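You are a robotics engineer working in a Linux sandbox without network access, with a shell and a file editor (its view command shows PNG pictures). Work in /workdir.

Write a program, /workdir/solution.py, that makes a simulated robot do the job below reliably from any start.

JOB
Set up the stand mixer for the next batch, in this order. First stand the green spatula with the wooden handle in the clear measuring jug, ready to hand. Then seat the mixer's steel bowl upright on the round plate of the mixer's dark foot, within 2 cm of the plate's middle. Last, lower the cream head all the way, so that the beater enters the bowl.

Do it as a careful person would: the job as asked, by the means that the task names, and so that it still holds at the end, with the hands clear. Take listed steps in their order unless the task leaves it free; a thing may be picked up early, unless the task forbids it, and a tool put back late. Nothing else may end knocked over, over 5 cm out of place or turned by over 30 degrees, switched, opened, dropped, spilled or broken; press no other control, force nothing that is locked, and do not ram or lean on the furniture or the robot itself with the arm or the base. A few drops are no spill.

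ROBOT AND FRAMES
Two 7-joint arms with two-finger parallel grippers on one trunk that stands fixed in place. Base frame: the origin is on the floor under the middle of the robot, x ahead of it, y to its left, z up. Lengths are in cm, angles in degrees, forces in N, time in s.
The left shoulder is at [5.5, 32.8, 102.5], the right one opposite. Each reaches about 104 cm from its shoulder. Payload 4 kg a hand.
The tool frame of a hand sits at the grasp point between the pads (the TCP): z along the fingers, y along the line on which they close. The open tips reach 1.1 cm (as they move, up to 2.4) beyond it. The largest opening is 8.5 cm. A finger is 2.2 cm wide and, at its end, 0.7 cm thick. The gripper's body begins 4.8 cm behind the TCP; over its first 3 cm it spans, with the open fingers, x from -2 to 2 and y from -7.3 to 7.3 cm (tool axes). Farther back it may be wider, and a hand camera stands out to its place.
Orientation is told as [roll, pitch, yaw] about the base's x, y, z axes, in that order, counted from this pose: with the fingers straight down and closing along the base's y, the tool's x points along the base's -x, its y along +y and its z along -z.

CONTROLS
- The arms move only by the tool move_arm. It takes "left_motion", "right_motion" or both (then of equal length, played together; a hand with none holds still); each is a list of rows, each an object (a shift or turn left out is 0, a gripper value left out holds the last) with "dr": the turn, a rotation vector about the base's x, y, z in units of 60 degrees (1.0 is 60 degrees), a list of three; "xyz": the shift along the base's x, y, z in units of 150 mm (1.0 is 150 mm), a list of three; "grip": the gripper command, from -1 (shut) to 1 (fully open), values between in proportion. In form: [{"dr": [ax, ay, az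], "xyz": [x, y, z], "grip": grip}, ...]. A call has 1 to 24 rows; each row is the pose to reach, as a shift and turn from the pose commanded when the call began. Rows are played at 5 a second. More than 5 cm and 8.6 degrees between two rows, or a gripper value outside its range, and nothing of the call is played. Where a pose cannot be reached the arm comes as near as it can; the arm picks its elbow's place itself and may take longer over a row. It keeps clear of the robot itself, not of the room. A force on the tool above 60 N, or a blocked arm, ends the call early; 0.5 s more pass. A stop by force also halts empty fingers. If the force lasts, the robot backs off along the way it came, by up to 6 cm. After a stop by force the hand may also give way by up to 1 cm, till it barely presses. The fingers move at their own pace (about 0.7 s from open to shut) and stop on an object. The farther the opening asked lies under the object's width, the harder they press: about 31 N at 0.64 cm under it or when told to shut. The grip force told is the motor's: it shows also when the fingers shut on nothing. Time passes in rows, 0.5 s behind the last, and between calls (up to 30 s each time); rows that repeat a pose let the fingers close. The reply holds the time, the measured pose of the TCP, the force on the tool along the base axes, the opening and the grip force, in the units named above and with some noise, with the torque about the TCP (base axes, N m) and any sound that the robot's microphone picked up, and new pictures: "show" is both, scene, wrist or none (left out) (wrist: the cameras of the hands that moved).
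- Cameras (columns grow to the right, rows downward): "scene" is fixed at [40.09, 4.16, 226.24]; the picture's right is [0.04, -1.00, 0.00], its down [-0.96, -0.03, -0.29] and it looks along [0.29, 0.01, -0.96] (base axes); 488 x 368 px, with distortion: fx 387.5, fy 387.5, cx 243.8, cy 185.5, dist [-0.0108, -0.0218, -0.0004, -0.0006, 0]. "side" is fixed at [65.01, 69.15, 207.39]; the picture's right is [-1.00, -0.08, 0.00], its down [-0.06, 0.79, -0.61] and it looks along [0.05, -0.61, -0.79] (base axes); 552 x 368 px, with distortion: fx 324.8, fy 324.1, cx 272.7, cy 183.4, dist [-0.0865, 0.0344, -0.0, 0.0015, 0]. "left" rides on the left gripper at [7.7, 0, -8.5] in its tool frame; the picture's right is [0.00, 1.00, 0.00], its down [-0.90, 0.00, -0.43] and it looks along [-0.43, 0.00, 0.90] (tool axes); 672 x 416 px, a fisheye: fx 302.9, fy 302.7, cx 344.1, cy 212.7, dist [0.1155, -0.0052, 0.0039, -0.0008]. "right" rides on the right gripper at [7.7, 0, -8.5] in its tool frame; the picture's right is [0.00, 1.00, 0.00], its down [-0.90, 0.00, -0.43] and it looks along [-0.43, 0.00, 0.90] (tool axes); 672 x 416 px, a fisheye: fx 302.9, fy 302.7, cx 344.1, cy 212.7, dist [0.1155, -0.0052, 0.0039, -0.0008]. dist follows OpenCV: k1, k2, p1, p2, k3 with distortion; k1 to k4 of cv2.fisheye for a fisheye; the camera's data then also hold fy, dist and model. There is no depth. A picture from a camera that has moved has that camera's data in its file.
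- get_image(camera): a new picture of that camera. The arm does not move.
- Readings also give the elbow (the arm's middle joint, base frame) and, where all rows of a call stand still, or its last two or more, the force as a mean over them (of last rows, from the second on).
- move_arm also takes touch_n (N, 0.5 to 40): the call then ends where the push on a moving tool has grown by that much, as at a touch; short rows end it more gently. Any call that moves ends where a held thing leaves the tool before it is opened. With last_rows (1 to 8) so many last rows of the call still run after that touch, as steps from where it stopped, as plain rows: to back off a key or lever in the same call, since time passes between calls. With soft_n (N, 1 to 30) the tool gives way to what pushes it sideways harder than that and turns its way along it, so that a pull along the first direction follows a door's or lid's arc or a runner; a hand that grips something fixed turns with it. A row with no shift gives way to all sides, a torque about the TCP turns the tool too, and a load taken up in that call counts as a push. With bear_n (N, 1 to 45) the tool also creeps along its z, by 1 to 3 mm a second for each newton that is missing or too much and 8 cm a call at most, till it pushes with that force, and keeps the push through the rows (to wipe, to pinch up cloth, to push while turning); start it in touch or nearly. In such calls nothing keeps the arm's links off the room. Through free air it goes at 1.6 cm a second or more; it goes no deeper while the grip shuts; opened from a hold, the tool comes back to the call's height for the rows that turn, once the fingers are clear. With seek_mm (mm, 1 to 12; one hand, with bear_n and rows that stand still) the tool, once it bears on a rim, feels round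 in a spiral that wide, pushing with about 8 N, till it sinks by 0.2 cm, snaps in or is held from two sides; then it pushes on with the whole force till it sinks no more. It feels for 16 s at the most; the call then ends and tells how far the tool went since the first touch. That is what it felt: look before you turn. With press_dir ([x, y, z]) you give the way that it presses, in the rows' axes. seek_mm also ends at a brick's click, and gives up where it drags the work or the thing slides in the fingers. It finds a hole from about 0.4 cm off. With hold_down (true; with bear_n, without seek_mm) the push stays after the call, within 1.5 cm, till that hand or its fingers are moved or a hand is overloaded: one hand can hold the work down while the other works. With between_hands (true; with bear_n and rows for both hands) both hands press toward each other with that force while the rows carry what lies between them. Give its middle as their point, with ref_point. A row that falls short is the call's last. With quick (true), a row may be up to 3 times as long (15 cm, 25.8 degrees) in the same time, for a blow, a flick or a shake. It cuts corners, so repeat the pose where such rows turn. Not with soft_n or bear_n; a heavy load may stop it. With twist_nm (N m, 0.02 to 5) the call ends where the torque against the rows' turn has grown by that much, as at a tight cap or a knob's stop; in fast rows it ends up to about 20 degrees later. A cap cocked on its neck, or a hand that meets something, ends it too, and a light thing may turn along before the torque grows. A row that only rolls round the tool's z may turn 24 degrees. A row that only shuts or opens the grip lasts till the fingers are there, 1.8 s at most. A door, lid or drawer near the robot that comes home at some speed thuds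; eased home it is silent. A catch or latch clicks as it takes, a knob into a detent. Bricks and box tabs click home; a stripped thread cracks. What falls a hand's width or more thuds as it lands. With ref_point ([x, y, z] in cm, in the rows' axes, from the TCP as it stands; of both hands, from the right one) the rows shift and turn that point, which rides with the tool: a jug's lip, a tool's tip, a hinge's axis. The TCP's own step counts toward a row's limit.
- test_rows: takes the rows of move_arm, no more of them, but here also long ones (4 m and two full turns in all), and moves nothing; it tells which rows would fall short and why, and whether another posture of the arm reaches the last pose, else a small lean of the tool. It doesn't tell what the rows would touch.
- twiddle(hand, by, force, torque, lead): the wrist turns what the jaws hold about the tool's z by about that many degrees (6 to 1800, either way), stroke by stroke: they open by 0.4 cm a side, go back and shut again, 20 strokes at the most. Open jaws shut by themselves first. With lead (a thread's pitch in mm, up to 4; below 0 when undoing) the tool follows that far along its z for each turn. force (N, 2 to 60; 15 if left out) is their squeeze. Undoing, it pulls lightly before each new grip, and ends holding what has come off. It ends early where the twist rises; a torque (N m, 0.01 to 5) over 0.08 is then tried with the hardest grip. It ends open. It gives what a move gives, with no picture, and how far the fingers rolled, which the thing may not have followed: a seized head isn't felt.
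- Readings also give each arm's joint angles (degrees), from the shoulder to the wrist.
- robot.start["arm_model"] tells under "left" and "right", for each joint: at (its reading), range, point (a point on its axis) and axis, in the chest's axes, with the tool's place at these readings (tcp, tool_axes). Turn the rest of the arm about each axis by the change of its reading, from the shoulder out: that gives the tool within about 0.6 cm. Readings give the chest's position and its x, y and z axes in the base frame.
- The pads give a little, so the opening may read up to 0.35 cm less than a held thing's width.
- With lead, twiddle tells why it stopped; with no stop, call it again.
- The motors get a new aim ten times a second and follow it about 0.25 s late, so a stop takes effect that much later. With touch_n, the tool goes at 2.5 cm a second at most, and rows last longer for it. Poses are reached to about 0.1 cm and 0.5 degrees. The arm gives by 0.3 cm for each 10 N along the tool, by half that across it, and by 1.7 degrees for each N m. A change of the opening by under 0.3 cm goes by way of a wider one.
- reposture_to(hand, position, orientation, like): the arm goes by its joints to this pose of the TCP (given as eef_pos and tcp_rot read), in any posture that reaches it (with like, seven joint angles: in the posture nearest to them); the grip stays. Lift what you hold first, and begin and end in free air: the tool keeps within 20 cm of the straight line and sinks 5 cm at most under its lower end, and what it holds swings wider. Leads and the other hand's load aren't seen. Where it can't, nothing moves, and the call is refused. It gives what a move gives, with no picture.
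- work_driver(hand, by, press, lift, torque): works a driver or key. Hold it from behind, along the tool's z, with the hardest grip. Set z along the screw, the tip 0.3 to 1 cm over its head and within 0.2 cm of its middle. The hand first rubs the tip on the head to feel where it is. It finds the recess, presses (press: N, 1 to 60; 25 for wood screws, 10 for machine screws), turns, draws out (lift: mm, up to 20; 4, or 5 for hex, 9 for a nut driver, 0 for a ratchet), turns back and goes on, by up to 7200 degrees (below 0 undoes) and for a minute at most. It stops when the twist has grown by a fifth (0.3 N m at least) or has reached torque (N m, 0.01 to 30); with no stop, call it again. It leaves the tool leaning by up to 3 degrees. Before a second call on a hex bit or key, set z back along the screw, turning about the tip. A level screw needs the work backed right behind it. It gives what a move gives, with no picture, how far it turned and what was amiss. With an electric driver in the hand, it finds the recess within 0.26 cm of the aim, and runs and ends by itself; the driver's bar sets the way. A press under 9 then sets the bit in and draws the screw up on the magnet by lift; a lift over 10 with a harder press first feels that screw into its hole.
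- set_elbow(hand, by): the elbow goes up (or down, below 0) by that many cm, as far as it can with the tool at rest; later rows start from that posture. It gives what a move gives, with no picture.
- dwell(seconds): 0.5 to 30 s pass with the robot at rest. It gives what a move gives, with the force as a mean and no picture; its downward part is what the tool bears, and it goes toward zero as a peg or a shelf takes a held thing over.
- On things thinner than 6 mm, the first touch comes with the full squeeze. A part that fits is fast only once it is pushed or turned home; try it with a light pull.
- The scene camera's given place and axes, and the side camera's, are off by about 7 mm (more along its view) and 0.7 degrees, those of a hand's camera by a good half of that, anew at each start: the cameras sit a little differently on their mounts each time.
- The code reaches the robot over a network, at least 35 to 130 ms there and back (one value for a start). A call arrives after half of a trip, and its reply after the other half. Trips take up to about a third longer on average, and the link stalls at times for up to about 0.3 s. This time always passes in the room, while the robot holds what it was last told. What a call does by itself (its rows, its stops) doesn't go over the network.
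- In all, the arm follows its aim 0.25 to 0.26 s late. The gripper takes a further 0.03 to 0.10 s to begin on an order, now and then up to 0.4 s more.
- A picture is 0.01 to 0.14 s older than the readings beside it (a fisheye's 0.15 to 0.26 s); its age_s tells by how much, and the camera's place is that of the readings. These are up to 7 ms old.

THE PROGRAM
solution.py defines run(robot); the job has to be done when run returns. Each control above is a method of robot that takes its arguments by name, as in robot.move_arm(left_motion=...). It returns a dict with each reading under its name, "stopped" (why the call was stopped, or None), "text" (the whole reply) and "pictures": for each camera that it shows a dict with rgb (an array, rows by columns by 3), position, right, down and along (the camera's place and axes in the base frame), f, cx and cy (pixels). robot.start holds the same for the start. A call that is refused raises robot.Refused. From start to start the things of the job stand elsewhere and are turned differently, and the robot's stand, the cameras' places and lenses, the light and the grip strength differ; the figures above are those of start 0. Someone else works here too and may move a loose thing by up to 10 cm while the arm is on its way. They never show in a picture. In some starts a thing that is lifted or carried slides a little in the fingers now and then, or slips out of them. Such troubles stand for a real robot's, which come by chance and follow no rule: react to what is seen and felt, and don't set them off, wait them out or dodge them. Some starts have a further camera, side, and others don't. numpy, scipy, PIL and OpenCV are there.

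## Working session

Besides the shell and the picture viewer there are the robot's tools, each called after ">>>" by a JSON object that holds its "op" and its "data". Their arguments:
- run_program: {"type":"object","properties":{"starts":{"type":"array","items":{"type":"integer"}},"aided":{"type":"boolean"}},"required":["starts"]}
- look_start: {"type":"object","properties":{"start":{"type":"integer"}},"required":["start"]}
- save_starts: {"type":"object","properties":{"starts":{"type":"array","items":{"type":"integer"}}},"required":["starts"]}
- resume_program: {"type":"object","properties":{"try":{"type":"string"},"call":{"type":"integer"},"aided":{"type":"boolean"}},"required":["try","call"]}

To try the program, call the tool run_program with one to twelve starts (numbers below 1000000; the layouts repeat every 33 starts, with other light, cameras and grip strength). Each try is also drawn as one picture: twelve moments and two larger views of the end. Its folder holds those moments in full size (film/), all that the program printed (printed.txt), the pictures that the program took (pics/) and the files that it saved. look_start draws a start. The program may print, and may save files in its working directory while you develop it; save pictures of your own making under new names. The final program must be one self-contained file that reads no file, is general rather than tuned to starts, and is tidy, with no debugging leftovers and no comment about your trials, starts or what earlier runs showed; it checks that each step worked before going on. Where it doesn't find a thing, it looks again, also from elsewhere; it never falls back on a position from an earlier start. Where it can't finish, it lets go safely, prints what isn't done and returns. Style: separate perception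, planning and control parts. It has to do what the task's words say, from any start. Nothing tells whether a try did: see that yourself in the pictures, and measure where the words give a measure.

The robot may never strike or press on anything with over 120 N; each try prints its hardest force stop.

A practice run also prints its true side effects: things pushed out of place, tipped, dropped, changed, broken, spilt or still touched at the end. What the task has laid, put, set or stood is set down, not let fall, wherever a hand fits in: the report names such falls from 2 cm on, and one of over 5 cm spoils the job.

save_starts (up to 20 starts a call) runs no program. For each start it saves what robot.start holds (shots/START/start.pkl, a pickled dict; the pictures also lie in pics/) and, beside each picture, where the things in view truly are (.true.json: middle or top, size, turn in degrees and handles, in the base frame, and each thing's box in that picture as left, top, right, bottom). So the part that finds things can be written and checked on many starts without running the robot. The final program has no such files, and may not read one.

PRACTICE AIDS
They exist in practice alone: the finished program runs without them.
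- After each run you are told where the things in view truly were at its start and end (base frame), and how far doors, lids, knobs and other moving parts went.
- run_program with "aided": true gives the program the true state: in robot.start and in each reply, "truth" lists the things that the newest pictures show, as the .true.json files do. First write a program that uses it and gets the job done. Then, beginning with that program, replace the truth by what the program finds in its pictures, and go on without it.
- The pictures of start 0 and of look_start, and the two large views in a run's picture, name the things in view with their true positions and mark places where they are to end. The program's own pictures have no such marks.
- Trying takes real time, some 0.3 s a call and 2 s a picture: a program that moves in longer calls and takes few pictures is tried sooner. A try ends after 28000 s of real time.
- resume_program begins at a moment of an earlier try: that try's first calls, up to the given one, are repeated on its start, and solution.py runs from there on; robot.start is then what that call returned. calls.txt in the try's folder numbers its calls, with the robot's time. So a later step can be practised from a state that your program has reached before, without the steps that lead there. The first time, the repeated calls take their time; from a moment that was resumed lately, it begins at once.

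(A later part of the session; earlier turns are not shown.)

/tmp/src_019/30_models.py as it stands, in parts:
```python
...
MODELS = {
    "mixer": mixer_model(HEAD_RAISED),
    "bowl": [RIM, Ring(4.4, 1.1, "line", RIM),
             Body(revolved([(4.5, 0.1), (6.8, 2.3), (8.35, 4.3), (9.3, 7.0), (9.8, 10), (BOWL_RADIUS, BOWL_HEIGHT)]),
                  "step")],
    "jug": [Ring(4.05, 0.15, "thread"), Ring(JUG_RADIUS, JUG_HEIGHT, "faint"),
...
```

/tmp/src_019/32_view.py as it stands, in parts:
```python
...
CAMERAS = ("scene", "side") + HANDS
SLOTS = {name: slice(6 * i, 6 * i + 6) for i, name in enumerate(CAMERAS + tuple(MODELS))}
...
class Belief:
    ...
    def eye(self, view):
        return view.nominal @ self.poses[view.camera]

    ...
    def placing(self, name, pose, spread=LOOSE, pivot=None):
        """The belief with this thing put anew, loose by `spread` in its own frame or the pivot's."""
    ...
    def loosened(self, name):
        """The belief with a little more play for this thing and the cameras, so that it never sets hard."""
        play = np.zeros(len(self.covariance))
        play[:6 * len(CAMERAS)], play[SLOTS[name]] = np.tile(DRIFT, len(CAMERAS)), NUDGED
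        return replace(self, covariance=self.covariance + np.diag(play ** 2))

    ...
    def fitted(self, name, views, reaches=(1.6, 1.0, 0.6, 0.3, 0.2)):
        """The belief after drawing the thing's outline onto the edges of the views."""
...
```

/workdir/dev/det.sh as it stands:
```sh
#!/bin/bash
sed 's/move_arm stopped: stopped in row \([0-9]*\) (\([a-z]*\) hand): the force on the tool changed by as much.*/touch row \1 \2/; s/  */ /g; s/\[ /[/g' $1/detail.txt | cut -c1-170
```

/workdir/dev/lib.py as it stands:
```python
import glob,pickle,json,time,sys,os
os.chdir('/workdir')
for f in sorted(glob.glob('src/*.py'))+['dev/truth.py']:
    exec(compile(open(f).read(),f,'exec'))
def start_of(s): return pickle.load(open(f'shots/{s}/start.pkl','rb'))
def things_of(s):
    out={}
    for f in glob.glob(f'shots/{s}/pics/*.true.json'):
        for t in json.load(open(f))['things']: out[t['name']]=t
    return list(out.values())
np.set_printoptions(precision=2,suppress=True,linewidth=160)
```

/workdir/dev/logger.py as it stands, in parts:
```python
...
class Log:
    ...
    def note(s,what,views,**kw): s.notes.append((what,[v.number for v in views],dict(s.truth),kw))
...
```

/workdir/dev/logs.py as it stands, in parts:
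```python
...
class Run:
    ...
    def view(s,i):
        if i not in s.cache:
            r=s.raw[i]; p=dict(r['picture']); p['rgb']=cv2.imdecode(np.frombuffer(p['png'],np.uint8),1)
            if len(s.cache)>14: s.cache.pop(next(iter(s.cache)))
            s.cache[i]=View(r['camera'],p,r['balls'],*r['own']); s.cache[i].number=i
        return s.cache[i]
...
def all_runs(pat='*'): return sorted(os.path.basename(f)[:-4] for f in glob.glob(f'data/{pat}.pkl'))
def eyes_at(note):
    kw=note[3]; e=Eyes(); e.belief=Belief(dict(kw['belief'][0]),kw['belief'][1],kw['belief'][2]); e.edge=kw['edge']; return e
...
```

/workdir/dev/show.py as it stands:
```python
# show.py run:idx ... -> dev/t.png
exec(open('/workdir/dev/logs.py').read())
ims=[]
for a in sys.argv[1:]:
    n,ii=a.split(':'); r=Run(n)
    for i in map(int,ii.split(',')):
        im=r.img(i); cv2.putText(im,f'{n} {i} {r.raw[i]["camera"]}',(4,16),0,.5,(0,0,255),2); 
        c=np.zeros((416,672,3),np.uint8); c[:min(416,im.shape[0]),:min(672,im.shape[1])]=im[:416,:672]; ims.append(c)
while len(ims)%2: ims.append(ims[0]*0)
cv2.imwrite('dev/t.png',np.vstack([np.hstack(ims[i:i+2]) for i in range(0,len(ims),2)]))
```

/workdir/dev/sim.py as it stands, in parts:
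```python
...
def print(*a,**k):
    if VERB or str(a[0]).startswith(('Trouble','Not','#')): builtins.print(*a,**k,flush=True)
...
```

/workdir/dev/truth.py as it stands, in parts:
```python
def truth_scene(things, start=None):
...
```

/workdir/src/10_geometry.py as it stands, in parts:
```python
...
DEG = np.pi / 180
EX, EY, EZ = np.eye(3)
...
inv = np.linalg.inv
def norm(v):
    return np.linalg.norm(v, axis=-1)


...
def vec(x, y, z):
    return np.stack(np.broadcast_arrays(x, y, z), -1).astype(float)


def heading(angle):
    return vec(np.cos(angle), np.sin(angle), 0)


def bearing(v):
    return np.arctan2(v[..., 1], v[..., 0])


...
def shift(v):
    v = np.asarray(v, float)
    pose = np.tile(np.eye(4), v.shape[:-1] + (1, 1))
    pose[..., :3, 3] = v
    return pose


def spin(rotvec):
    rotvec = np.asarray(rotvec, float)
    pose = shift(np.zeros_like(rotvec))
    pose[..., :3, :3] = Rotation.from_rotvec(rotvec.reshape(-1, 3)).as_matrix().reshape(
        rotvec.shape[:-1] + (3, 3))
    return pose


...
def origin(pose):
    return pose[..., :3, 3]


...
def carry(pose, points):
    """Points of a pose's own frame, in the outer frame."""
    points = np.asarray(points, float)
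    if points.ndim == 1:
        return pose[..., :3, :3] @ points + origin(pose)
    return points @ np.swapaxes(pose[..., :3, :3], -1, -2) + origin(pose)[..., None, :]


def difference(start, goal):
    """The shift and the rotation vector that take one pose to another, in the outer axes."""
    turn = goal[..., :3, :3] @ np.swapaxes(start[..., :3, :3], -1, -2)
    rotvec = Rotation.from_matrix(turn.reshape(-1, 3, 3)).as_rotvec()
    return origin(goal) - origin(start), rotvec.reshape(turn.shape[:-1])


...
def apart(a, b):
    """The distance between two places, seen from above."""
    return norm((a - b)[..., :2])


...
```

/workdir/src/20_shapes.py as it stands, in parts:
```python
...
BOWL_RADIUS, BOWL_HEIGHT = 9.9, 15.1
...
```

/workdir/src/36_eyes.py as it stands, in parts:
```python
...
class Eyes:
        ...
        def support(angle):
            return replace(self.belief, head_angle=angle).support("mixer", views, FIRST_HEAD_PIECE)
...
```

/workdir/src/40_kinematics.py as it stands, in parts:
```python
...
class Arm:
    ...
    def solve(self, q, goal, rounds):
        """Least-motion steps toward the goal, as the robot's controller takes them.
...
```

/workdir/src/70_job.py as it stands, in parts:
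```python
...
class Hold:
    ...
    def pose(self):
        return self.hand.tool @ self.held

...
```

```bash
cd /workdir; cat dev/vis.py; cat > dev/r2.py <<'E'
exec(open('/workdir/dev/logs.py').read())
for n,v0 in (('020_start12',54),('019_start20',51),('020_start14',86),('020_start53',54)):
    r=Run(n); note=[x for x in r.notes if x[0]=='in_hand bowl' and x[1][0]==v0][0]
    e=eyes_at(note); name,pose,tool=note[3]['args']; views=[r.view(i) for i in note[1]]
    held=inv(tool)@pose; g=inv(held); rim=heading(bearing(origin(g)))*BOWL_RADIUS+EZ*BOWL_HEIGHT
    tang=heading(bearing(origin(g))+np.pi/2); rad=heading(bearing(origin(g)))
    res=[]; t=time.time()
    for slide in (0,2,3.5):
      for sag in (0,15,30,45,58):
        for swing in (0,-20,20,-40,40):
            piv=rim-EZ*(3.5-slide)*1.0
            guess=pose@shift(-EZ*slide)@shift(piv)@spin(-tang*sag*DEG)@spin(rad*swing*DEG)@shift(-piv)
            fit=e.belief.placing(name,guess,[1,.5,1,8*DEG,8*DEG,8*DEG],tool).fitted(name,views); p=fit.poses[name]
            res.append((fit.support(name,views),slide,sag,swing,p))
    res.sort(key=lambda x:-x[0]); print(n,time.time()-t,'truth',note[2]['mixer bowl']['centre'])
    for s,a,b,c,p in res[:8]:
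        rel=inv(pose)@p; rv=difference(np.eye(4),rel)[1]/DEG
        print('  %.2f'%s,a,b,c,'sag %.0f swing %.0f yaw %.0f'%(-rv@tang,rv@rad,rv[2]),'tips in bowl r %.1f z %.1f'%(norm(carry(inv(p)@tool,EZ*2.4)[:2]),carry(inv(p)@tool,EZ*2.4)[2]),'mid',carry(p,vec(1.85,0,7.5)),'low %.1f'%(carry(p,MODELS['bowl'][-1].points)[:,2].min()))
E
OMP_NUM_THREADS=1 python3 dev/r2.py
```

```text
sys.path.insert(0,'dev')
from cam import load as loadpic, grid as tiles
def start_views(s,cams=('scene','side')):
    st=start_of(s); arms={h:Arm(st,h) for h in HANDS}
    balls={h:arms[h].balls(np.radians(st[h+'_joint angles']),OPEN) for h in HANDS}
    return st,[View(c,st['pictures'][c],np.vstack([b for h,b in balls.items() if h!=c]),OPEN if c in HANDS else None) for c in cams]
def draw(view,belief,names=None,scale=1.,text='',mask=True):
    im=np.asarray(view.picture['rgb'])[:,:,::-1].copy()
    im=cv2.resize(im,None,fx=scale,fy=scale,interpolation=cv2.INTER_CUBIC)
    if mask:
        cs,_=cv2.findContours(cv2.resize((view.free<.5).astype(np.uint8),im.shape[1::-1],interpolation=0),cv2.RETR_LIST,cv2.CHAIN_APPROX_SIMPLE); cv2.drawContours(im,cs,-1,(255,128,0),1)
    for n in names or [k for k in belief.poses if k in MODELS]:
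        eye=belief.eye(view); p,_,part=outline(view,eye,belief.poses[n],MODELS[n],belief.blockers(n))
        if not len(p): continue
        px=(view.project(carry(inv(eye)@belief.poses[n],p))+.5)*scale-.5
        for x,y in px.clip(-99,9999): cv2.circle(im,(int(round(x)),int(round(y))),1 if scale>1.3 else 0,{'jug':(255,0,255),'bowl':(0,255,255)}.get(n,(0,0,255)),-1)
    cv2.putText(im,text,(4,16),0,.5,(0,0,255),2)
    return im
020_start12 6.39498233795166 truth [59.4, 22.1, 97.7]
  0.49 3.5 30 -20 sag 26 swing -11 yaw 7 tips in bowl r 9.9 z 14.8 mid [59.46 22.2  97.7 ] low 89.9
  0.47 2 30 -20 sag 26 swing -11 yaw 8 tips in bowl r 9.8 z 14.7 mid [59.49 22.21 97.8 ] low 89.9
  0.47 3.5 30 0 sag 27 swing -10 yaw 4 tips in bowl r 10.0 z 14.9 mid [59.49 22.02 97.53] low 89.7
  0.28 2 30 0 sag 32 swing -5 yaw 5 tips in bowl r 9.9 z 12.9 mid [59.24 21.45 98.5 ] low 90.8
  0.23 3.5 58 40 sag 54 swing 27 yaw 21 tips in bowl r 8.6 z 16.3 mid [51.93 15.96 96.59] low 89.3
  0.22 0 30 0 sag 33 swing -5 yaw 7 tips in bowl r 10.1 z 12.6 mid [59.4  21.02 98.58] low 90.9
  0.21 0 45 0 sag 34 swing -5 yaw 5 tips in bowl r 10.2 z 12.5 mid [59.29 21.2  98.43] low 90.8
  0.21 0 58 20 sag 54 swing 17 yaw 18 tips in bowl r 10.0 z 14.1 mid [54.13 18.28 96.17] low 89.0
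019_start20 5.930703639984131 truth [78.1, 19.4, 100.6]
  0.51 2 15 -40 sag 6 swing -38 yaw -1 tips in bowl r 9.7 z 14.9 mid [ 78.35  19.09 100.72] low 93.2
  0.49 2 0 -40 sag 5 swing -37 yaw -1 tips in bowl r 9.6 z 14.9 mid [ 78.4   19.12 100.8 ] low 93.3
  0.49 3.5 0 -40 sag 5 swing -39 yaw -0 tips in bowl r 9.6 z 15.1 mid [ 78.29  19.23 100.7 ] low 93.3
  0.46 3.5 0 -20 sag 4 swing -37 yaw -2 tips in bowl r 9.5 z 15.1 mid [ 78.54  19.1  100.78] low 93.2
  0.44 3.5 15 -40 sag 6 swing -45 yaw -6 tips in bowl r 9.5 z 15.9 mid [ 78.03  19.53 100.48] low 93.2
  0.37 0 15 -40 sag 15 swing -31 yaw -0 tips in bowl r 9.9 z 12.1 mid [ 79.01  18.04 101.42] low 93.9
  0.34 0 30 -40 sag 13 swing -39 yaw -9 tips in bowl r 9.4 z 13.8 mid [79.13 17.47 99.98] low 92.8
  0.34 2 15 -20 sag 14 swing -28 yaw -1 tips in bowl r 9.7 z 12.4 mid [ 79.69  17.33 100.57] low 93.0
020_start14 5.960276126861572 truth [80.4, 22.3, 101.5]
  0.57 2 15 0 sag 7 swing -4 yaw -6 tips in bowl r 9.8 z 13.6 mid [ 80.43  22.44 101.48] low 93.4
  0.57 3.5 0 -20 sag 6 swing -4 yaw -4 tips in bowl r 9.8 z 13.7 mid [ 80.5   22.55 101.4 ] low 93.3
  0.57 0 15 0 sag 7 swing -4 yaw -5 tips in bowl r 9.8 z 13.6 mid [ 80.46  22.51 101.43] low 93.3
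  0.56 2 0 0 sag 6 swing -4 yaw -5 tips in bowl r 9.8 z 13.6 mid [ 80.46  22.5  101.44] low 93.3
  0.56 0 15 -20 sag 7 swing -4 yaw -7 tips in bowl r 9.8 z 13.6 mid [ 80.46  22.4  101.49] low 93.4
  0.56 2 0 -20 sag 6 swing -4 yaw -4 tips in bowl r 9.8 z 13.7 mid [ 80.52  22.54 101.38] low 93.3
  0.56 3.5 0 0 sag 6 swing -4 yaw -6 tips in bowl r 9.8 z 13.7 mid [ 80.44  22.5  101.44] low 93.4
  0.56 2 15 -20 sag 6 swing -4 yaw -5 tips in bowl r 9.8 z 13.7 mid [ 80.52  22.48 101.42] low 93.3
020_start53 6.042189121246338 truth [69.6, 12.8, 101.8]
  0.60 2 15 0 sag -1 swing -5 yaw -9 tips in bowl r 9.7 z 14.0 mid [ 69.77  12.5  101.71] low 94.1
  0.60 3.5 0 0 sag -1 swing -5 yaw -2 tips in bowl r 9.7 z 14.0 mid [ 69.79  12.72 101.69] low 94.1
  0.60 2 0 0 sag -1 swing -5 yaw -2 tips in bowl r 9.7 z 14.0 mid [ 69.78  12.71 101.7 ] low 94.1
  0.56 0 15 0 sag 2 swing -9 yaw -8 tips in bowl r 9.6 z 12.9 mid [ 69.4   12.38 102.25] low 94.5
  0.45 2 15 20 sag -1 swing -4 yaw -9 tips in bowl r 9.8 z 14.2 mid [ 69.61  12.84 101.59] low 94.0
  0.36 0 0 -20 sag 4 swing -10 yaw -7 tips in bowl r 9.6 z 12.3 mid [ 69.15  12.35 102.52] low 94.7
  0.34 2 0 -20 sag 5 swing -11 yaw -9 tips in bowl r 9.6 z 12.1 mid [ 69.11  12.29 102.57] low 94.8
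  0.32 0 15 -20 sag 4 swing -10 yaw -8 tips in bowl r 9.6 z 12.4 mid [ 69.21  12.27 102.39] low 94.6
```

```bash
cd /workdir; for s in 7 14 20; do echo "=== $s"; dev/det.sh runs/020_start$s | sed -n '/== stand_spatula/,/== seat_bowl/p' | grep -vE "track jug|stays jug" | cut -c1-150; done
```

```text
=== 7
== stand_spatula call 24 t=41 cpu=8
 find spatula v12+4 True s0.52 3.2s [48.84 -3.49 90.74] yaw 77 tilt 0 err [-0.46 0.21 0.09] 0.1deg
 track spatula v16+1 True s0.63 0.2s [49.18 -3.76 90.71] yaw 77 tilt 0 err [-0.12 -0.06 0.06] 0.3deg
 home 12.09 [0.25 -0.28 -0.03] [-0.01 0. -0.34]
 track spatula v17+1 True s0.64 0.2s [49.19 -3.74 90.71] yaw 77 tilt 0 err [-0.11 -0.04 0.06] 0.4deg
 home 12.06 [-0.03 -0. 0.03] [0.08 -0.02 -0.02]
 track spatula v18+1 False s0.00 0.1s [49.19 -3.74 90.71] yaw 77 tilt 0 err [-4.51 4.06 0.06] 1.4deg <<<<<<
Trouble: the spatula is no longer where it was.
== stand_spatula call 40 t=67 cpu=16
 find spatula v19+4 True s0.51 3.2s [53.44 -6.18 90.66] yaw 77 tilt 0 shifted [4.25 -2.43 -0.05] err [-0.26 1.62 0.01] 0.8deg <<<<<<
 track spatula v23+1 True s0.59 0.0s [52.91 -6.29 90.73] yaw 77 tilt 0 err [-0.79 1.51 0.08] 0.7deg <<<<<<
 home 25.40 [-0.62 -0.09 0.1 ] [0.05 -0.1 0.37]
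 track spatula v24+1 True s0.60 0.0s [52.93 -6.36 90.75] yaw 78 tilt 0 err [-0.77 1.44 0.1 ] 0.5deg <<<<<<
 home 25.39 [0.1 -0.09 -0.03] [0.05 -0.01 0.01]
 track spatula v25+1 True s0.50 0.1s [52.63 -7.72 90.81] yaw 78 tilt 0 shifted [-0.29 -1.36 0.06] err [-1.07 0.08 0.16] 0.2deg
Trouble: the spatula is no longer where it was.
== stand_spatula call 60 t=100 cpu=21
 find spatula v26+4 True s0.58 3.1s [53.12 -6.82 90.75] yaw 77 tilt 0 shifted [0.49 0.9 -0.07] err [-0.58 0.98 0.1 ] 0.7deg
 track spatula v30+1 True s0.58 0.1s [53.08 -6.91 90.77] yaw 78 tilt 0 err [-0.62 0.89 0.12] 0.5deg
 home 25.50 [-0.02 -0.15 0.08] [-0.07 -0.25 0.09]
 track spatula v31+1 True s0.60 0.0s [53.09 -7.13 90.8 ] yaw 78 tilt 0 err [-0.61 0.67 0.15] 0.3deg
 home 25.68 [0.11 -0.14 0.04] [-0.28 0.33 0.27]
 track spatula v32+1 True s0.58 0.1s [52.89 -7.5 90.82] yaw 78 tilt 0 err [-0.81 0.3 0.17] 0.1deg
 in_hand spatula v33+1 s0.54 0.2s [52.82 -7.99 95.74] yaw 73 tilt 3 err [-0.68 -0.19 -0.36] 1.0deg
 [83] touch row 2 left
Trouble: the spatula can't be stood in the jug with this grip.
== stand_spatula call 85 t=145 cpu=27
 find spatula v34+4 True s0.60 3.1s [55.9 11.05 90.77] yaw 92 tilt 0 shifted [0.06 1. 0.47] err [-0.5 0.55 0.12] 0.2deg
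 track spatula v38+1 True s0.54 0.3s [56.69 10.68 90.7 ] yaw 92 tilt 0 err [0.29 0.18 0.05] 0.1deg
 home 12.59 [0.8 -0.41 0.01] [0.14 0.2 0.01]
 track spatula v39+1 True s0.59 0.2s [56.73 10.48 90.72] yaw 92 tilt 0 err [0.33 -0.02 0.07] 0.1deg
 home 12.68 [0.01 -0.16 -0.08] [0.01 -0.39 -0. ]
 track spatula v40+1 True s0.58 0.1s [56.82 10.38 90.75] yaw 92 tilt 0 err [0.42 -0.12 0.1 ] 0.1deg
 in_hand spatula v41+1 s0.58 0.2s [56.99 10.06 96.39] yaw 93 tilt 2 err [0.39 -0.44 0.29] 0.9deg
 in_hand spatula v46+4 s0.47 0.5s [56.89 -26. 121.84] yaw -102 tilt 89 err [-0.01 0.6 0.44] 0.0deg
 home 2.35 [0.7 -0.5 0.03] [1.51 -0.36 -2.07]
 in_hand spatula v50+4 s0.46 0.5s [57.64 -26.37 121.86] yaw 41 tilt 90 err [0.04 0.63 0.46] 0.0deg
 home 2.38 [0.06 0.03 -0.03] [-0.18 0.21 -1.73]
 [126] touch row 7 left
 tip [-0.05 -0.01 0.51]
 [130] touch row 2 left
 find spatula v57+4 True s0.51 4.0s [57.92 -31.56 103. ] yaw 94 tilt 68 shifted [0.21 -3.98 -1.26] err [-0.08 0.44 0.3 ] 0.0deg
== seat_bowl call 141 t=221 cpu=44
=== 14
== stand_spatula call 25 t=40 cpu=8
 find spatula v12+4 True s0.64 4.0s [57.52 -0.84 90.73] yaw 96 tilt 0 err [-0.28 0.16 0.08] 0.6deg
 track spatula v16+1 True s0.65 0.2s [57.8 -1.17 90.73] yaw 95 tilt 0 err [0. -0.17 0.08] 0.2deg
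 home 23.89 [0.26 -0.34 -0. ] [-0.22 -0.02 -0.35]
 track spatula v17+1 True s0.65 0.1s [57.9 -1.12 90.73] yaw 95 tilt 0 err [0.1 -0.12 0.08] 0.1deg
 home 23.85 [0.16 0.07 -0.01] [0.35 0.03 -0.03]
 track spatula v18+1 True s0.65 0.1s [57.8 -1.11 90.74] yaw 95 tilt 0 err [-0. -0.11 0.09] 0.0deg
 in_hand spatula v19+1 s0.66 0.2s [57.94 -1.19 96.4 ] yaw 95 tilt 1 err [0.04 -0.19 0.3 ] 0.3deg
 [46] touch row 2 right
Trouble: the spatula can't be stood in the jug with this grip.
== stand_spatula call 48 t=79 cpu=16
 find spatula v20+4 True s0.67 3.9s [60.8 -1.15 90.7 ] yaw 95 tilt 0 err [-0. -0.05 0.05] 0.1deg
 track spatula v24+1 True s0.66 0.1s [60.86 -1.3 90.71] yaw 95 tilt 0 err [0.06 -0.2 0.06] 0.0deg
 home 24.98 [0.02 -0.13 0.01] [-0.12 -0.21 -0.08]
 track spatula v25+1 True s0.66 0.1s [60.86 -1.27 90.72] yaw 95 tilt 0 err [0.06 -0.17 0.07] 0.0deg
 home 24.99 [0.01 0.03 0.03] [-0.15 -0.11 -0.02]
 track spatula v26+1 True s0.66 0.0s [60.87 -1.23 90.72] yaw 95 tilt 0 err [0.07 -0.13 0.07] 0.0deg
 in_hand spatula v27+1 s0.64 0.3s [60.77 -1.2 96.04] yaw 95 tilt 0 err [0.07 -0.1 0.04] 0.2deg
 [71] touch row 2 right
Trouble: the spatula can't be stood in the jug with this grip.
== stand_spatula call 73 t=120 cpu=24
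 find spatula v28+4 True s0.66 3.5s [60.83 -1.16 90.69] yaw 95 tilt 0 err [0.03 -0.06 0.04] 0.1deg
 track spatula v32+1 True s0.67 0.1s [60.86 -1.21 90.7 ] yaw 95 tilt 0 err [0.06 -0.11 0.05] 0.2deg
 home 24.96 [0.02 -0.04 -0.01] [0.05 0.21 -0.09]
 track spatula v33+1 True s0.66 0.1s [60.84 -1.2 90.7 ] yaw 95 tilt 0 err [0.04 -0.1 0.05] 0.2deg
 home 24.95 [-0.02 -0.02 -0.03] [0.08 -0.29 -0.03]
 track spatula v34+1 True s0.67 0.0s [60.85 -1.18 90.7 ] yaw 95 tilt 0 err [0.05 -0.08 0.05] 0.3deg
Trouble: the spatula isn't in the fingers.
== stand_spatula call 95 t=155 cpu=30
 find spatula v36+4 True s0.66 3.9s [60.72 -2.05 90.7 ] yaw 97 tilt 0 shifted [-0.19 -0.81 0.7 ] err [0.02 -0.05 0.05] 0.5deg
 track spatula v40+1 True s0.66 0.1s [60.73 -2.19 90.7 ] yaw 97 tilt 0 err [0.03 -0.19 0.05] 0.3deg
 home 24.60 [0.03 -0.13 0.08] [-0.01 -0.2 -0.31]
 track spatula v41+1 True s0.66 0.1s [60.74 -2.26 90.69] yaw 97 tilt 0 err [0.04 -0.26 0.04] 0.3deg
 home 24.58 [-0.01 -0.07 -0.14] [-0.18 0.28 0.17]
 track spatula v42+1 True s0.66 0.0s [60.76 -2.17 90.7 ] yaw 97 tilt 0 err [0.06 -0.17 0.05] 0.2deg
 in_hand spatula v43+1 s0.64 0.2s [60.71 -2.31 96.17] yaw 98 tilt 0 err [0.01 -0.11 -0.03] 0.4deg
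 [118] touch row 2 right
Trouble: the spatula can't be stood in the jug with this grip.
== stand_spatula call 120 t=197 cpu=38
 find spatula v44+4 True s0.66 3.5s [63.75 -5.4 90.66] yaw 118 tilt 0 err [0.05 -0.1 0.01] 0.4deg
 track spatula v48+1 True s0.64 0.3s [63.58 -5.49 90.67] yaw 118 tilt 0 err [-0.12 -0.19 0.02] 0.3deg
 home 11.93 [-0.15 -0.09 -0.01] [-0.14 0.15 0.09]
 track spatula v49+1 True s0.64 0.3s [63.56 -5.55 90.66] yaw 118 tilt 0 err [-0.14 -0.25 0.01] 0.3deg
 home 12.08 [-0.07 -0.1 -0.03] [-0.14 -0.3 0.14]
 track spatula v50+1 True s0.54 0.0s [63.6 -5.6 90.65] yaw 118 tilt 0 err [-0.1 -0.3 0. ] 0.3deg
 in_hand spatula v51+1 s0.59 0.2s [63.66 -5.56 96.05] yaw 117 tilt 1 err [-0.04 -0.26 0.05] 0.1deg
 in_hand spatula v56+4 s0.48 0.5s [60.59 -28.68 121.96] yaw -53 tilt 89 err [-0.11 -0.08 0.36] 0.0deg
 home 3.99 [0.41 -0.2 -0.09] [1.07 0.76 -3.2 ]
 in_hand spatula v60+4 s0.47 0.5s [60.89 -28.81 121.78] yaw -80 tilt 90 err [-0.01 -0.01 0.38] 0.0deg
 home 3.83 [0.01 0.02 0.08] [0.11 0.02 -1.4 ]
 [162] touch row 7 right
 tip [0.01 -0. 0.95]
 [166] touch row 2 right
 find spatula v67+4 True s0.54 3.6s [64.14 -32.28 103.43] yaw 133 tilt 69 shifted [2.41 -2.8 -1.28] err [-0.16 0.12 0.63] 0.0deg
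== seat_bowl call 177 t=277 cpu=54
=== 20
== stand_spatula call 27 t=44 cpu=8
 find spatula v12+4 True s0.54 2.9s [56.24 -40.53 90.73] yaw -111 tilt 0 err [-0.06 0.27 0.08] 0.8deg
 track spatula v16+1 True s0.64 0.2s [56.42 -40.55 90.74] yaw -110 tilt 0 err [0.12 0.25 0.09] 0.3deg
 home 8.56 [0.08 -0.02 0.09] [0.03 -0.01 0.33]
 track spatula v17+1 True s0.65 0.2s [56.41 -40.56 90.74] yaw -110 tilt 0 err [0.11 0.24 0.09] 0.2deg
 home 8.56 [-0.07 -0. -0.07] [0.05 0.09 0.41]
 track spatula v18+1 True s0.62 0.2s [56.4 -40.54 90.74] yaw -110 tilt 0 err [0.1 0.26 0.09] 0.1deg
 [45] move_arm stopped: stopped in row 2 (right hand): the held thing left the tool; the commanded pose is now the measured one
Trouble: the right arm stopped: stopped in row 2 (right hand): the held thing left the tool; the commanded pose is now the measured one.
== stand_spatula call 47 t=76 cpu=16
 find spatula v19+4 True s0.54 2.9s [56.54 -40.11 90.66] yaw -110 tilt 0 err [0.14 0.39 0.01] 0.3deg
 track spatula v23+1 True s0.64 0.2s [56.51 -40.16 90.65] yaw -110 tilt 0 err [0.11 0.34 -0. ] 0.1deg
 home 8.52 [-0.12 0.02 0.1 ] [0.02 -0.01 0.24]
 track spatula v24+1 True s0.64 0.2s [56.55 -40.17 90.66] yaw -110 tilt 0 err [0.15 0.33 0.01] 0.2deg
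 home 8.52 [0.03 -0.02 -0.07] [0.04 0.09 0.41]
 track spatula v25+1 True s0.62 0.2s [56.55 -40.15 90.67] yaw -110 tilt 0 err [0.15 0.35 0.02] 0.3deg
 in_hand spatula v26+1 s0.57 0.2s [56.56 -40.11 96.18] yaw -110 tilt 0 err [0.06 0.39 -0.02] 0.2deg
 [75] move_arm stopped: stopped in row 20 (right hand): the held thing left the tool; the commanded pose is now the measured one
Trouble: the right arm stopped: stopped in row 20 (right hand): the held thing left the tool; the commanded pose is now the measured one.
== stand_spatula call 77 t=121 cpu=25
 find spatula v31+4 True s0.62 5.5s [80.56 -27.75 90.63] yaw -138 tilt 0 shifted [7.71 9.25 0.63] err [0.16 0.25 -0.02] 0.0deg
Trouble: neither hand can get at the spatula.
== stand_spatula call 85 t=130 cpu=32
 find spatula v35+4 True s0.62 5.1s [80.52 -27.73 90.67] yaw -138 tilt 0 err [0.12 0.27 0.02] 0.0deg
Trouble: neither hand can get at the spatula.
== stand_spatula call 89 t=130 cpu=37
 find spatula v39+4 True s0.63 4.9s [80.49 -27.7 90.69] yaw -138 tilt 0 err [0.09 0.3 0.04] 0.0deg
 track spatula v43+1 True s0.70 0.2s [80.59 -27.65 90.69] yaw -138 tilt 0 err [0.19 0.35 0.04] 0.0deg
 home 37.80 [0.09 0.07 0.01] [-0.25 -0.02 -0.12]
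 track spatula v44+1 True s0.70 0.3s [80.59 -27.66 90.7 ] yaw -138 tilt 0 err [0.19 0.34 0.05] 0.0deg
 home 37.81 [-0.03 -0.02 -0.01] [0.28 -0.01 -0.1 ]
 [103] touch row 1 right
Trouble: the fingers met something on their way to the spatula.
== stand_spatula call 104 t=160 cpu=44
 find spatula v45+4 True s0.64 4.7s [80.53 -27.69 90.69] yaw -138 tilt 0 err [0.13 0.31 0.04] 0.2deg
 track spatula v49+1 True s0.66 0.2s [80.46 -27.66 90.69] yaw -138 tilt 0 err [0.06 0.34 0.04] 0.1deg
 home 30.87 [0.07 0.09 0.03] [-0.24 0.16 -0.12]
 track spatula v50+1 True s0.67 0.2s [80.45 -27.69 90.69] yaw -138 tilt 0 err [0.05 0.31 0.04] 0.0deg
 home 30.85 [-0.03 -0.08 -0.02] [0.22 -0.36 -0.13]
 track spatula v51+1 True s0.71 0.1s [80.45 -27.65 90.69] yaw -138 tilt 0 err [0.05 0.35 0.04] 0.0deg
 in_hand spatula v52+1 s0.69 0.2s [80.17 -27.81 95.82] yaw -139 tilt 1 err [0.17 0.29 -0.08] 0.1deg
 [127] touch row 2 right
Trouble: the spatula can't be stood in the jug with this grip.
== stand_spatula call 129 t=202 cpu=51
 find spatula v53+4 True s0.65 5.4s [68.05 -30.81 90.7 ] yaw -99 tilt 0 err [-0.05 0.29 0.05] 0.3deg
 track spatula v57+1 True s0.63 0.2s [68.06 -30.87 90.7 ] yaw -99 tilt 0 err [-0.04 0.23 0.05] 0.4deg
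 home 8.71 [0.04 -0.11 0.03] [0.12 -0.02 -0.23]
 track spatula v58+1 True s0.63 0.2s [68.08 -30.86 90.71] yaw -99 tilt 0 err [-0.02 0.24 0.06] 0.5deg
 home 8.73 [0.11 0.04 0.03] [0.02 -0. -0.15]
 track spatula v59+1 True s0.62 0.2s [68.08 -30.84 90.7 ] yaw -99 tilt 0 err [-0.02 0.26 0.05] 0.5deg
 in_hand spatula v60+1 s0.59 0.3s [68.08 -31.08 96.18] yaw -99 tilt 0 err [-0.02 0.22 0.08] 0.1deg
 in_hand spatula v65+4 s0.60 0.5s [89.41 -31.24 121.86] yaw 24 tilt 90 err [0.11 0.06 0.36] 0.0deg
 home 2.40 [0.11 -0.3 -0.02] [-0.18 0.4 2.77]
 in_hand spatula v69+4 s0.60 0.5s [89.42 -31.46 121.83] yaw 114 tilt 90 err [0.12 0.04 0.23] 0.0deg
 home 3.04 [-0.18 0.37 -0.01] [-0.19 -0.07 -7.45]
 in_hand spatula v73+4 s0.61 0.5s [89.37 -31.38 121.79] yaw 21 tilt 90 err [0.17 0.02 0.19] 0.0deg
 home 2.59 [0.01 0.08 0.05] [-0.12 0.33 -1.71]
 [174] touch row 7 right
 tip [-0.09 -0.06 0.2 ]
 find spatula v80+4 True s0.59 4.7s [95.03 -29.48 102.51] yaw -161 tilt 64 shifted [3.49 1.13 -1.25] err [0.33 0.02 0.01] 0.0deg
== seat_bowl call 190 t=284 cpu=71
```

```bash
cd /workdir; cat > dev/r3.py <<'E'
exec(open('/workdir/dev/logs.py').read())
r=Run('020_start7')
for note in r.notes[:22]:
    p,c,_=note[3]['belief']
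    print(note[0],note[1],[r.raw[i]['camera'][0:2] for i in note[1]])
    print('     ',' | '.join(f"{k} {origin(p[k])} {difference(np.eye(4),p[k])[1]/DEG}" for k in CAMERAS))
    if 'silicone spatula' in note[2]: print('      truth',note[2]['silicone spatula']['centre'])
E
OMP_NUM_THREADS=1 python3 dev/r3.py | cut -c1-220;  OMP_NUM_THREADS=1 python3 dev/show.py 020_start7:17,18,19,20,21,23
```

```text
find mixer [4, 5, 6, 7] ['le', 'ri', 'sc', 'si']
      scene [0. 0. 0.] [0. 0. 0.] | side [0. 0. 0.] [0. 0. 0.] | left [0. 0. 0.] [0. 0. 0.] | right [0. 0. 0.] [0. 0. 0.]
      truth [49.3, -3.7, 90.6]
find bowl [4, 5, 6, 7] ['le', 'ri', 'sc', 'si']
      scene [-0.05 -0.24 -0.49] [ 0.25  0.26 -0.93] | side [ 0.28 -0.09  0.65] [-0.36  0.47 -0.01] | left [-0.18 -0.12  0.13] [-0.37  0.14  0.27] | right [-0.02  0.05 -0.6 ] [-0.24  0.1  -0.16]
      truth [49.3, -3.7, 90.6]
map_room bag [4, 5, 6, 7] ['le', 'ri', 'sc', 'si']
      scene [-0.01 -0.12 -0.84] [ 0.28  0.29 -1.12] | side [0.38 0.03 0.34] [-0.25  0.35 -0.21] | left [-0.17 -0.22  0.17] [-0.36  0.07  0.29] | right [-0.12  0.05 -0.46] [-0.14  0.28 -0.08]
      truth [49.3, -3.7, 90.6]
find bag [4, 5, 6, 7] ['le', 'ri', 'sc', 'si']
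      scene [-0.01 -0.12 -0.84] [ 0.28  0.29 -1.12] | side [0.38 0.03 0.34] [-0.25  0.35 -0.21] | left [-0.17 -0.22  0.17] [-0.36  0.07  0.29] | right [-0.12  0.05 -0.46] [-0.14  0.28 -0.08]
      truth [49.3, -3.7, 90.6]
jug_places  [4, 5, 6, 7] ['le', 'ri', 'sc', 'si']
      scene [-0.19 -0.08 -0.68] [ 0.35  0.34 -1.15] | side [0.24 0.08 0.39] [-0.33  0.47 -0.05] | left [-0.24 -0.15  0.08] [-0.46  0.14  0.34] | right [-0.    0.1  -0.26] [-0.1   0.06 -0.14]
      truth [49.3, -3.7, 90.6]
spot_jug jug [8, 9, 10, 11] ['le', 'ri', 'sc', 'si']
      scene [-0.19 -0.08 -0.68] [ 0.35  0.34 -1.15] | side [0.24 0.08 0.39] [-0.33  0.47 -0.05] | left [-0.24 -0.15  0.08] [-0.46  0.14  0.34] | right [-0.    0.1  -0.26] [-0.1   0.06 -0.14]
      truth [49.3, -3.7, 90.6]
find spatula [12, 13, 14, 15] ['le', 'ri', 'sc', 'si']
      scene [-0.52 -0.01 -0.67] [ 0.39  0.41 -1.04] | side [0.35 0.1  0.2 ] [-0.35  0.55  0.14] | left [-0.15  0.02  0.03] [-0.44  0.18  0.54] | right [-0.11  0.09 -0.43] [-0.24  0.06  0.05]
      truth [49.3, -3.7, 90.6]
track jug [12, 13, 14, 15] ['le', 'ri', 'sc', 'si']
      scene [-0.42 -0.07 -0.75] [ 0.4   0.4  -1.06] | side [0.28 0.29 0.2 ] [-0.29  0.53  0.13] | left [-0.25  0.19  0.06] [-0.34  0.14  0.57] | right [-0.14  0.11 -0.35] [-0.18  0.08 -0.04]
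      truth [49.3, -3.7, 90.6]
track spatula [16] ['le']
      scene [-0.47 -0.09 -0.73] [ 0.39  0.47 -1.11] | side [0.39 0.36 0.15] [-0.28  0.47  0.15] | left [-0.25  0.22  0.08] [-0.32  0.1   0.55] | right [-0.1  -0.01 -0.34] [-0.23  0.07 -0.1 ]
      truth [49.3, -3.7, 90.6]
track spatula [17] ['le']
      scene [-0.49  0.16 -0.74] [ 0.37  0.48 -1.01] | side [0.38 0.21 0.34] [-0.25  0.53  0.23] | left [-0.11  0.03  0.24] [-0.29  0.13  0.63] | right [ 0.13 -0.01 -0.36] [-0.25  0.15 -0.02]
      truth [49.3, -3.7, 90.6]
track spatula [18] ['le']
      scene [-0.49  0.16 -0.74] [ 0.37  0.48 -1.  ] | side [0.37 0.21 0.34] [-0.25  0.54  0.23] | left [-0.11  0.02  0.24] [-0.3   0.14  0.63] | right [ 0.13 -0.01 -0.36] [-0.25  0.16 -0.02]
      truth [53.7, -7.8, 90.6]
find spatula [19, 20, 21, 22] ['le', 'ri', 'sc', 'si']
      scene [-0.49  0.16 -0.74] [ 0.37  0.48 -1.  ] | side [0.37 0.21 0.34] [-0.25  0.54  0.23] | left [-0.11  0.02  0.24] [-0.3   0.14  0.63] | right [ 0.13 -0.01 -0.36] [-0.25  0.16 -0.02]
      truth [53.7, -7.8, 90.6]
track jug [19, 20, 21, 22] ['le', 'ri', 'sc', 'si']
      scene [ 0.07 -0.88 -0.69] [ 0.62  0.5  -0.87] | side [-0.6   0.76 -0.04] [-0.41  0.52  0.41] | left [-1.83  0.26 -0.02] [-0.66  0.53  0.77] | right [-1.33 -0.34  0.02] [-0.19  0.07  0.23]
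      truth [53.7, -7.8, 90.6]
track spatula [23] ['le']
      scene [ 0.11 -0.87 -0.71] [ 0.57  0.51 -0.95] | side [-0.51  0.85 -0.08] [-0.37  0.51  0.43] | left [-1.85  0.25 -0.05] [-0.63  0.57  0.74] | right [-1.31 -0.46  0.06] [-0.2   0.04  0.15]
      truth [53.7, -7.8, 90.6]
track spatula [24] ['le']
      scene [-0.08 -0.73 -0.69] [ 0.63  0.46 -0.91] | side [-0.32  0.76 -0.07] [-0.43  0.56  0.44] | left [-1.51  0.17 -0.13] [-0.77  0.54  0.77] | right [-1.29 -0.22 -0.09] [-0.17 -0.    0.19]
      truth [53.7, -7.8, 90.6]
track spatula [25] ['le']
      scene [-0.07 -0.71 -0.7 ] [ 0.63  0.46 -0.92] | side [-0.31  0.74 -0.06] [-0.44  0.55  0.43] | left [-1.5   0.13 -0.12] [-0.79  0.53  0.77] | right [-1.27 -0.22 -0.09] [-0.18 -0.01  0.18]
      truth [53.7, -7.8, 90.6]
find spatula [26, 27, 28, 29] ['le', 'ri', 'sc', 'si']
      scene [-0.04 -0.49 -0.76] [ 0.65  0.39 -0.87] | side [-0.32  0.53 -0.  ] [-0.47  0.64  0.43] | left [-1.43 -0.3  -0.18] [-1.02  0.63  0.75] | right [-1.08 -0.14 -0.2 ] [-0.2  -0.02  0.22]
      truth [53.7, -7.8, 90.6]
track jug [26, 27, 28, 29] ['le', 'ri', 'sc', 'si']
      scene [-0.02 -0.36 -0.84] [ 0.66  0.34 -0.92] | side [-0.25  0.39  0.08] [-0.45  0.63  0.36] | left [-1.22 -0.5  -0.23] [-1.25  0.67  0.62] | right [-0.92 -0.09 -0.27] [-0.25 -0.05  0.2 ]
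      truth [53.7, -7.8, 90.6]
track spatula [30] ['le']
      scene [-0.04 -0.34 -0.86] [ 0.64  0.35 -0.94] | side [-0.16  0.46  0.05] [-0.44  0.63  0.42] | left [-1.21 -0.49 -0.23] [-1.26  0.67  0.65] | right [-0.92 -0.17 -0.28] [-0.28 -0.05  0.14]
      truth [53.7, -7.8, 90.6]
track spatula [31] ['le']
      scene [-0.03 -0.32 -0.87] [ 0.64  0.34 -0.97] | side [-0.14  0.44  0.05] [-0.44  0.62  0.4 ] | left [-1.17 -0.53 -0.23] [-1.26  0.64  0.64] | right [-0.89 -0.18 -0.28] [-0.28 -0.06  0.12]
      truth [53.7, -7.8, 90.6]
track spatula [32] ['le']
      scene [-0.03 -0.3  -0.88] [ 0.64  0.34 -0.97] | side [-0.13  0.42  0.05] [-0.44  0.62  0.39] | left [-1.15 -0.57 -0.22] [-1.26  0.63  0.64] | right [-0.86 -0.19 -0.29] [-0.29 -0.06  0.11]
      truth [53.7, -7.8, 90.6]
in_hand spatula [33] ['le']
      scene [-0.02 -0.29 -0.88] [ 0.64  0.33 -0.99] | side [-0.12  0.41  0.05] [-0.43  0.62  0.37] | left [-1.13 -0.62 -0.24] [-1.27  0.62  0.62] | right [-0.84 -0.19 -0.3 ] [-0.29 -0.07  0.1 ]
      truth [53.5, -7.8, 96.1]
```

View /workdir/dev/t.png

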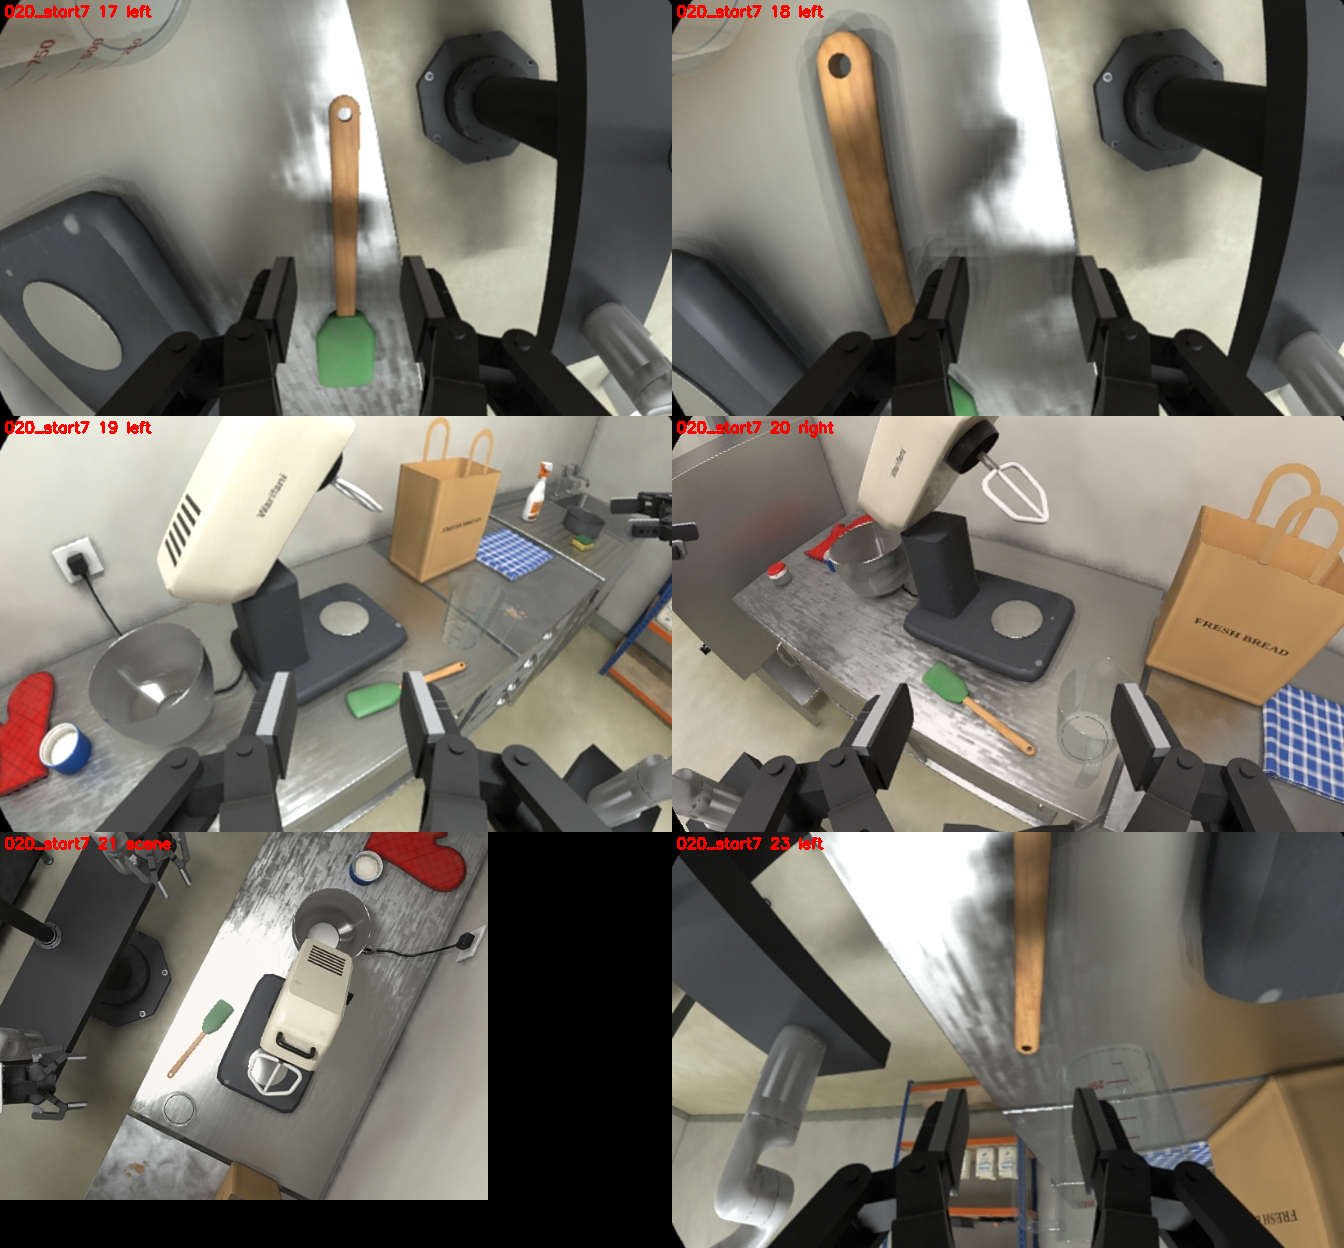

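```bash
cd /workdir; cat > dev/r4.py <<'E'
exec(open('/workdir/dev/logs.py').read())
names=(all_runs('014*')+all_runs('019*')+all_runs('020*'))[int(sys.argv[1])::2]
for n in names:
    r=Run(n)
    for note in r.notes:
        meth,name=note[0].split(' ')
        if meth not in ('find','track','stays') or len(note[1])>4: continue
        e=eyes_at(note)
        if name not in e.belief.poses: continue
        try: views=[r.view(i) for i in note[1]]; b=e.belief.loosened(name); k=b.fitted(name,views)
        except Exception as x: continue
        d=np.zeros(len(b.covariance))
        for key in b.poses: d[SLOTS[key]]=np.r_[difference(np.eye(4),inv(b.poses[key])@k.poses[key])]
        chi=d@np.linalg.solve(b.covariance,d); t=getattr(truth_scene(list(note[2].values())),name,None)
        off=apart(origin(t),origin(b.poses[name])) if t is not None else -1
        print(n,meth,name,note[1][0],len(views),'chi %.1f sup %.2f shift %.2f off %.2f cam %.2f'%(chi**.5,k.support(name,views),norm(d[SLOTS[name]][:3]),off,max(norm(d[SLOTS[c]][:3]) for c in CAMERAS)),flush=True)
E
export OMP_NUM_THREADS=1; python3 dev/r4.py 0 > /tmp/r4a.txt & python3 dev/r4.py 1 > /tmp/r4b.txt; wait; cat /tmp/r4a.txt /tmp/r4b.txt > /tmp/r4.txt; wc -l /tmp/r4.txt; awk '{print int($7)}' /tmp/r4.txt | sort -n | uniq -c; sort -k7 -n -r /tmp/r4.txt | head -50
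```

```text
1053 /tmp/r4.txt
    247 0
    517 1
    188 2
     50 3
     15 4
     20 5
     12 6
      2 7
      1 8
      1 27
020_start7 find spatula 19 4 chi 27.9 sup 0.51 shift 4.66 off 6.07 cam 1.80
020_start7 find spatula 57 4 chi 8.2 sup 0.51 shift 4.18 off 4.43 cam 0.16
014_start12 find spatula 15 3 chi 7.5 sup 0.68 shift 7.42 off 7.93 cam 0.08
019_start33 find spatula 35 4 chi 7.0 sup 0.49 shift 4.33 off 4.03 cam 0.05
020_start36 find spatula 35 4 chi 6.9 sup 0.44 shift 4.79 off 4.64 cam 0.09
020_start20 track jug 45 4 chi 6.9 sup 0.18 shift 1.02 off 1.44 cam 0.07
019_start22 find spatula 35 4 chi 6.6 sup 0.50 shift 4.67 off 4.48 cam 0.03
019_start16 find spatula 42 4 chi 6.5 sup 0.42 shift 4.73 off 4.69 cam 0.10
020_start7 track spatula 25 1 chi 6.4 sup 0.50 shift 1.39 off 1.63 cam 0.43
019_start14 stays jug 52 4 chi 6.4 sup 0.15 shift 0.89 off 0.40 cam 0.17
019_start13 find spatula 39 4 chi 6.4 sup 0.52 shift 3.57 off 3.19 cam 0.05
014_start4 find spatula 27 3 chi 6.4 sup 0.45 shift 4.54 off 4.24 cam 0.02
014_start5 find spatula 15 3 chi 6.3 sup 0.61 shift 6.13 off 6.32 cam 0.08
019_start19 find spatula 62 4 chi 6.2 sup 0.51 shift 3.93 off 3.93 cam 0.15
020_start1 find spatula 35 4 chi 6.1 sup 0.62 shift 4.23 off 4.04 cam 0.08
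020_start12 find spatula 35 4 chi 6.0 sup 0.47 shift 4.25 off 4.27 cam 0.05
019_start15 find spatula 35 4 chi 5.9 sup 0.57 shift 4.24 off 4.74 cam 0.06
019_start14 find spatula 59 4 chi 5.9 sup 0.55 shift 4.26 off 4.32 cam 0.07
014_start9 find spatula 15 3 chi 5.9 sup 0.56 shift 5.21 off 5.03 cam 0.05
014_start8 find spatula 30 3 chi 5.9 sup 0.54 shift 3.84 off 3.71 cam 0.08
014_start10 find spatula 30 3 chi 5.9 sup 0.60 shift 4.40 off 4.48 cam 0.07
019_start21 find spatula 47 4 chi 5.8 sup 0.55 shift 3.99 off 3.84 cam 0.10
020_start53 find spatula 35 4 chi 5.6 sup 0.53 shift 4.19 off 4.03 cam 0.07
019_start51 track mixer 51 4 chi 5.6 sup 0.54 shift 0.19 off 0.20 cam 0.31
019_start36 find spatula 35 4 chi 5.6 sup 0.32 shift 4.15 off 4.01 cam 0.05
020_start7 find spatula 26 4 chi 5.5 sup 0.58 shift 0.95 off 1.07 cam 0.30
020_start45 find spatula 35 4 chi 5.5 sup 0.45 shift 4.01 off 4.22 cam 0.06
020_start20 find spatula 80 4 chi 5.5 sup 0.59 shift 3.88 off 3.36 cam 0.03
019_start20 find spatula 35 4 chi 5.5 sup 0.53 shift 4.04 off 3.73 cam 0.05
014_start12 find spatula 37 3 chi 5.5 sup 0.42 shift 4.11 off 4.37 cam 0.05
020_start20 find spatula 31 4 chi 5.4 sup 0.10 shift 4.10 off 11.76 cam 0.12
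014_start7 find spatula 27 3 chi 5.4 sup 0.48 shift 3.84 off 3.68 cam 0.06
020_start7 track spatula 38 1 chi 5.3 sup 0.54 shift 0.88 off 0.75 cam 0.22
020_start20 track jug 53 4 chi 5.3 sup 0.22 shift 0.75 off 1.24 cam 0.07
020_start14 find spatula 67 4 chi 5.3 sup 0.54 shift 3.91 off 3.88 cam 0.02
014_start11 find spatula 30 3 chi 5.0 sup 0.56 shift 3.49 off 3.98 cam 0.03
019_start14 stays jug 48 4 chi 4.8 sup 0.18 shift 0.53 off 0.35 cam 0.12
014_start2 find spatula 30 3 chi 4.7 sup 0.62 shift 2.70 off 2.83 cam 0.08
020_start1 track mixer 58 4 chi 4.6 sup 0.51 shift 0.09 off 0.08 cam 0.12
019_start21 find spatula 24 4 chi 4.6 sup 0.60 shift 4.16 off 4.13 cam 0.07
019_start51 find spatula 35 4 chi 4.4 sup 0.61 shift 3.15 off 2.74 cam 0.05
019_start19 find spatula 24 4 chi 4.4 sup 0.57 shift 3.15 off 2.98 cam 0.07
020_start45 track mixer 77 4 chi 4.3 sup 0.55 shift 0.21 off 0.24 cam 0.11
014_start18 track bowl 36 1 chi 4.3 sup 0.51 shift 0.49 off 0.25 cam 0.25
019_start21 stays jug 40 4 chi 4.2 sup 0.14 shift 0.38 off 0.26 cam 0.12
019_start15 find mixer 39 4 chi 4.2 sup 0.53 shift 0.06 off 0.56 cam 0.15
014_start11 stays jug 19 3 chi 4.2 sup 0.32 shift 0.68 off 0.32 cam 0.12
020_start7 stays jug 46 4 chi 4.1 sup 0.23 shift 0.39 off 0.62 cam 0.13
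020_start14 stays jug 56 4 chi 4.1 sup 0.15 shift 0.39 off 0.25 cam 0.15
019_start19 find spatula 36 4 chi 4.1 sup 0.54 shift 3.09 off 2.98 cam 0.07
```

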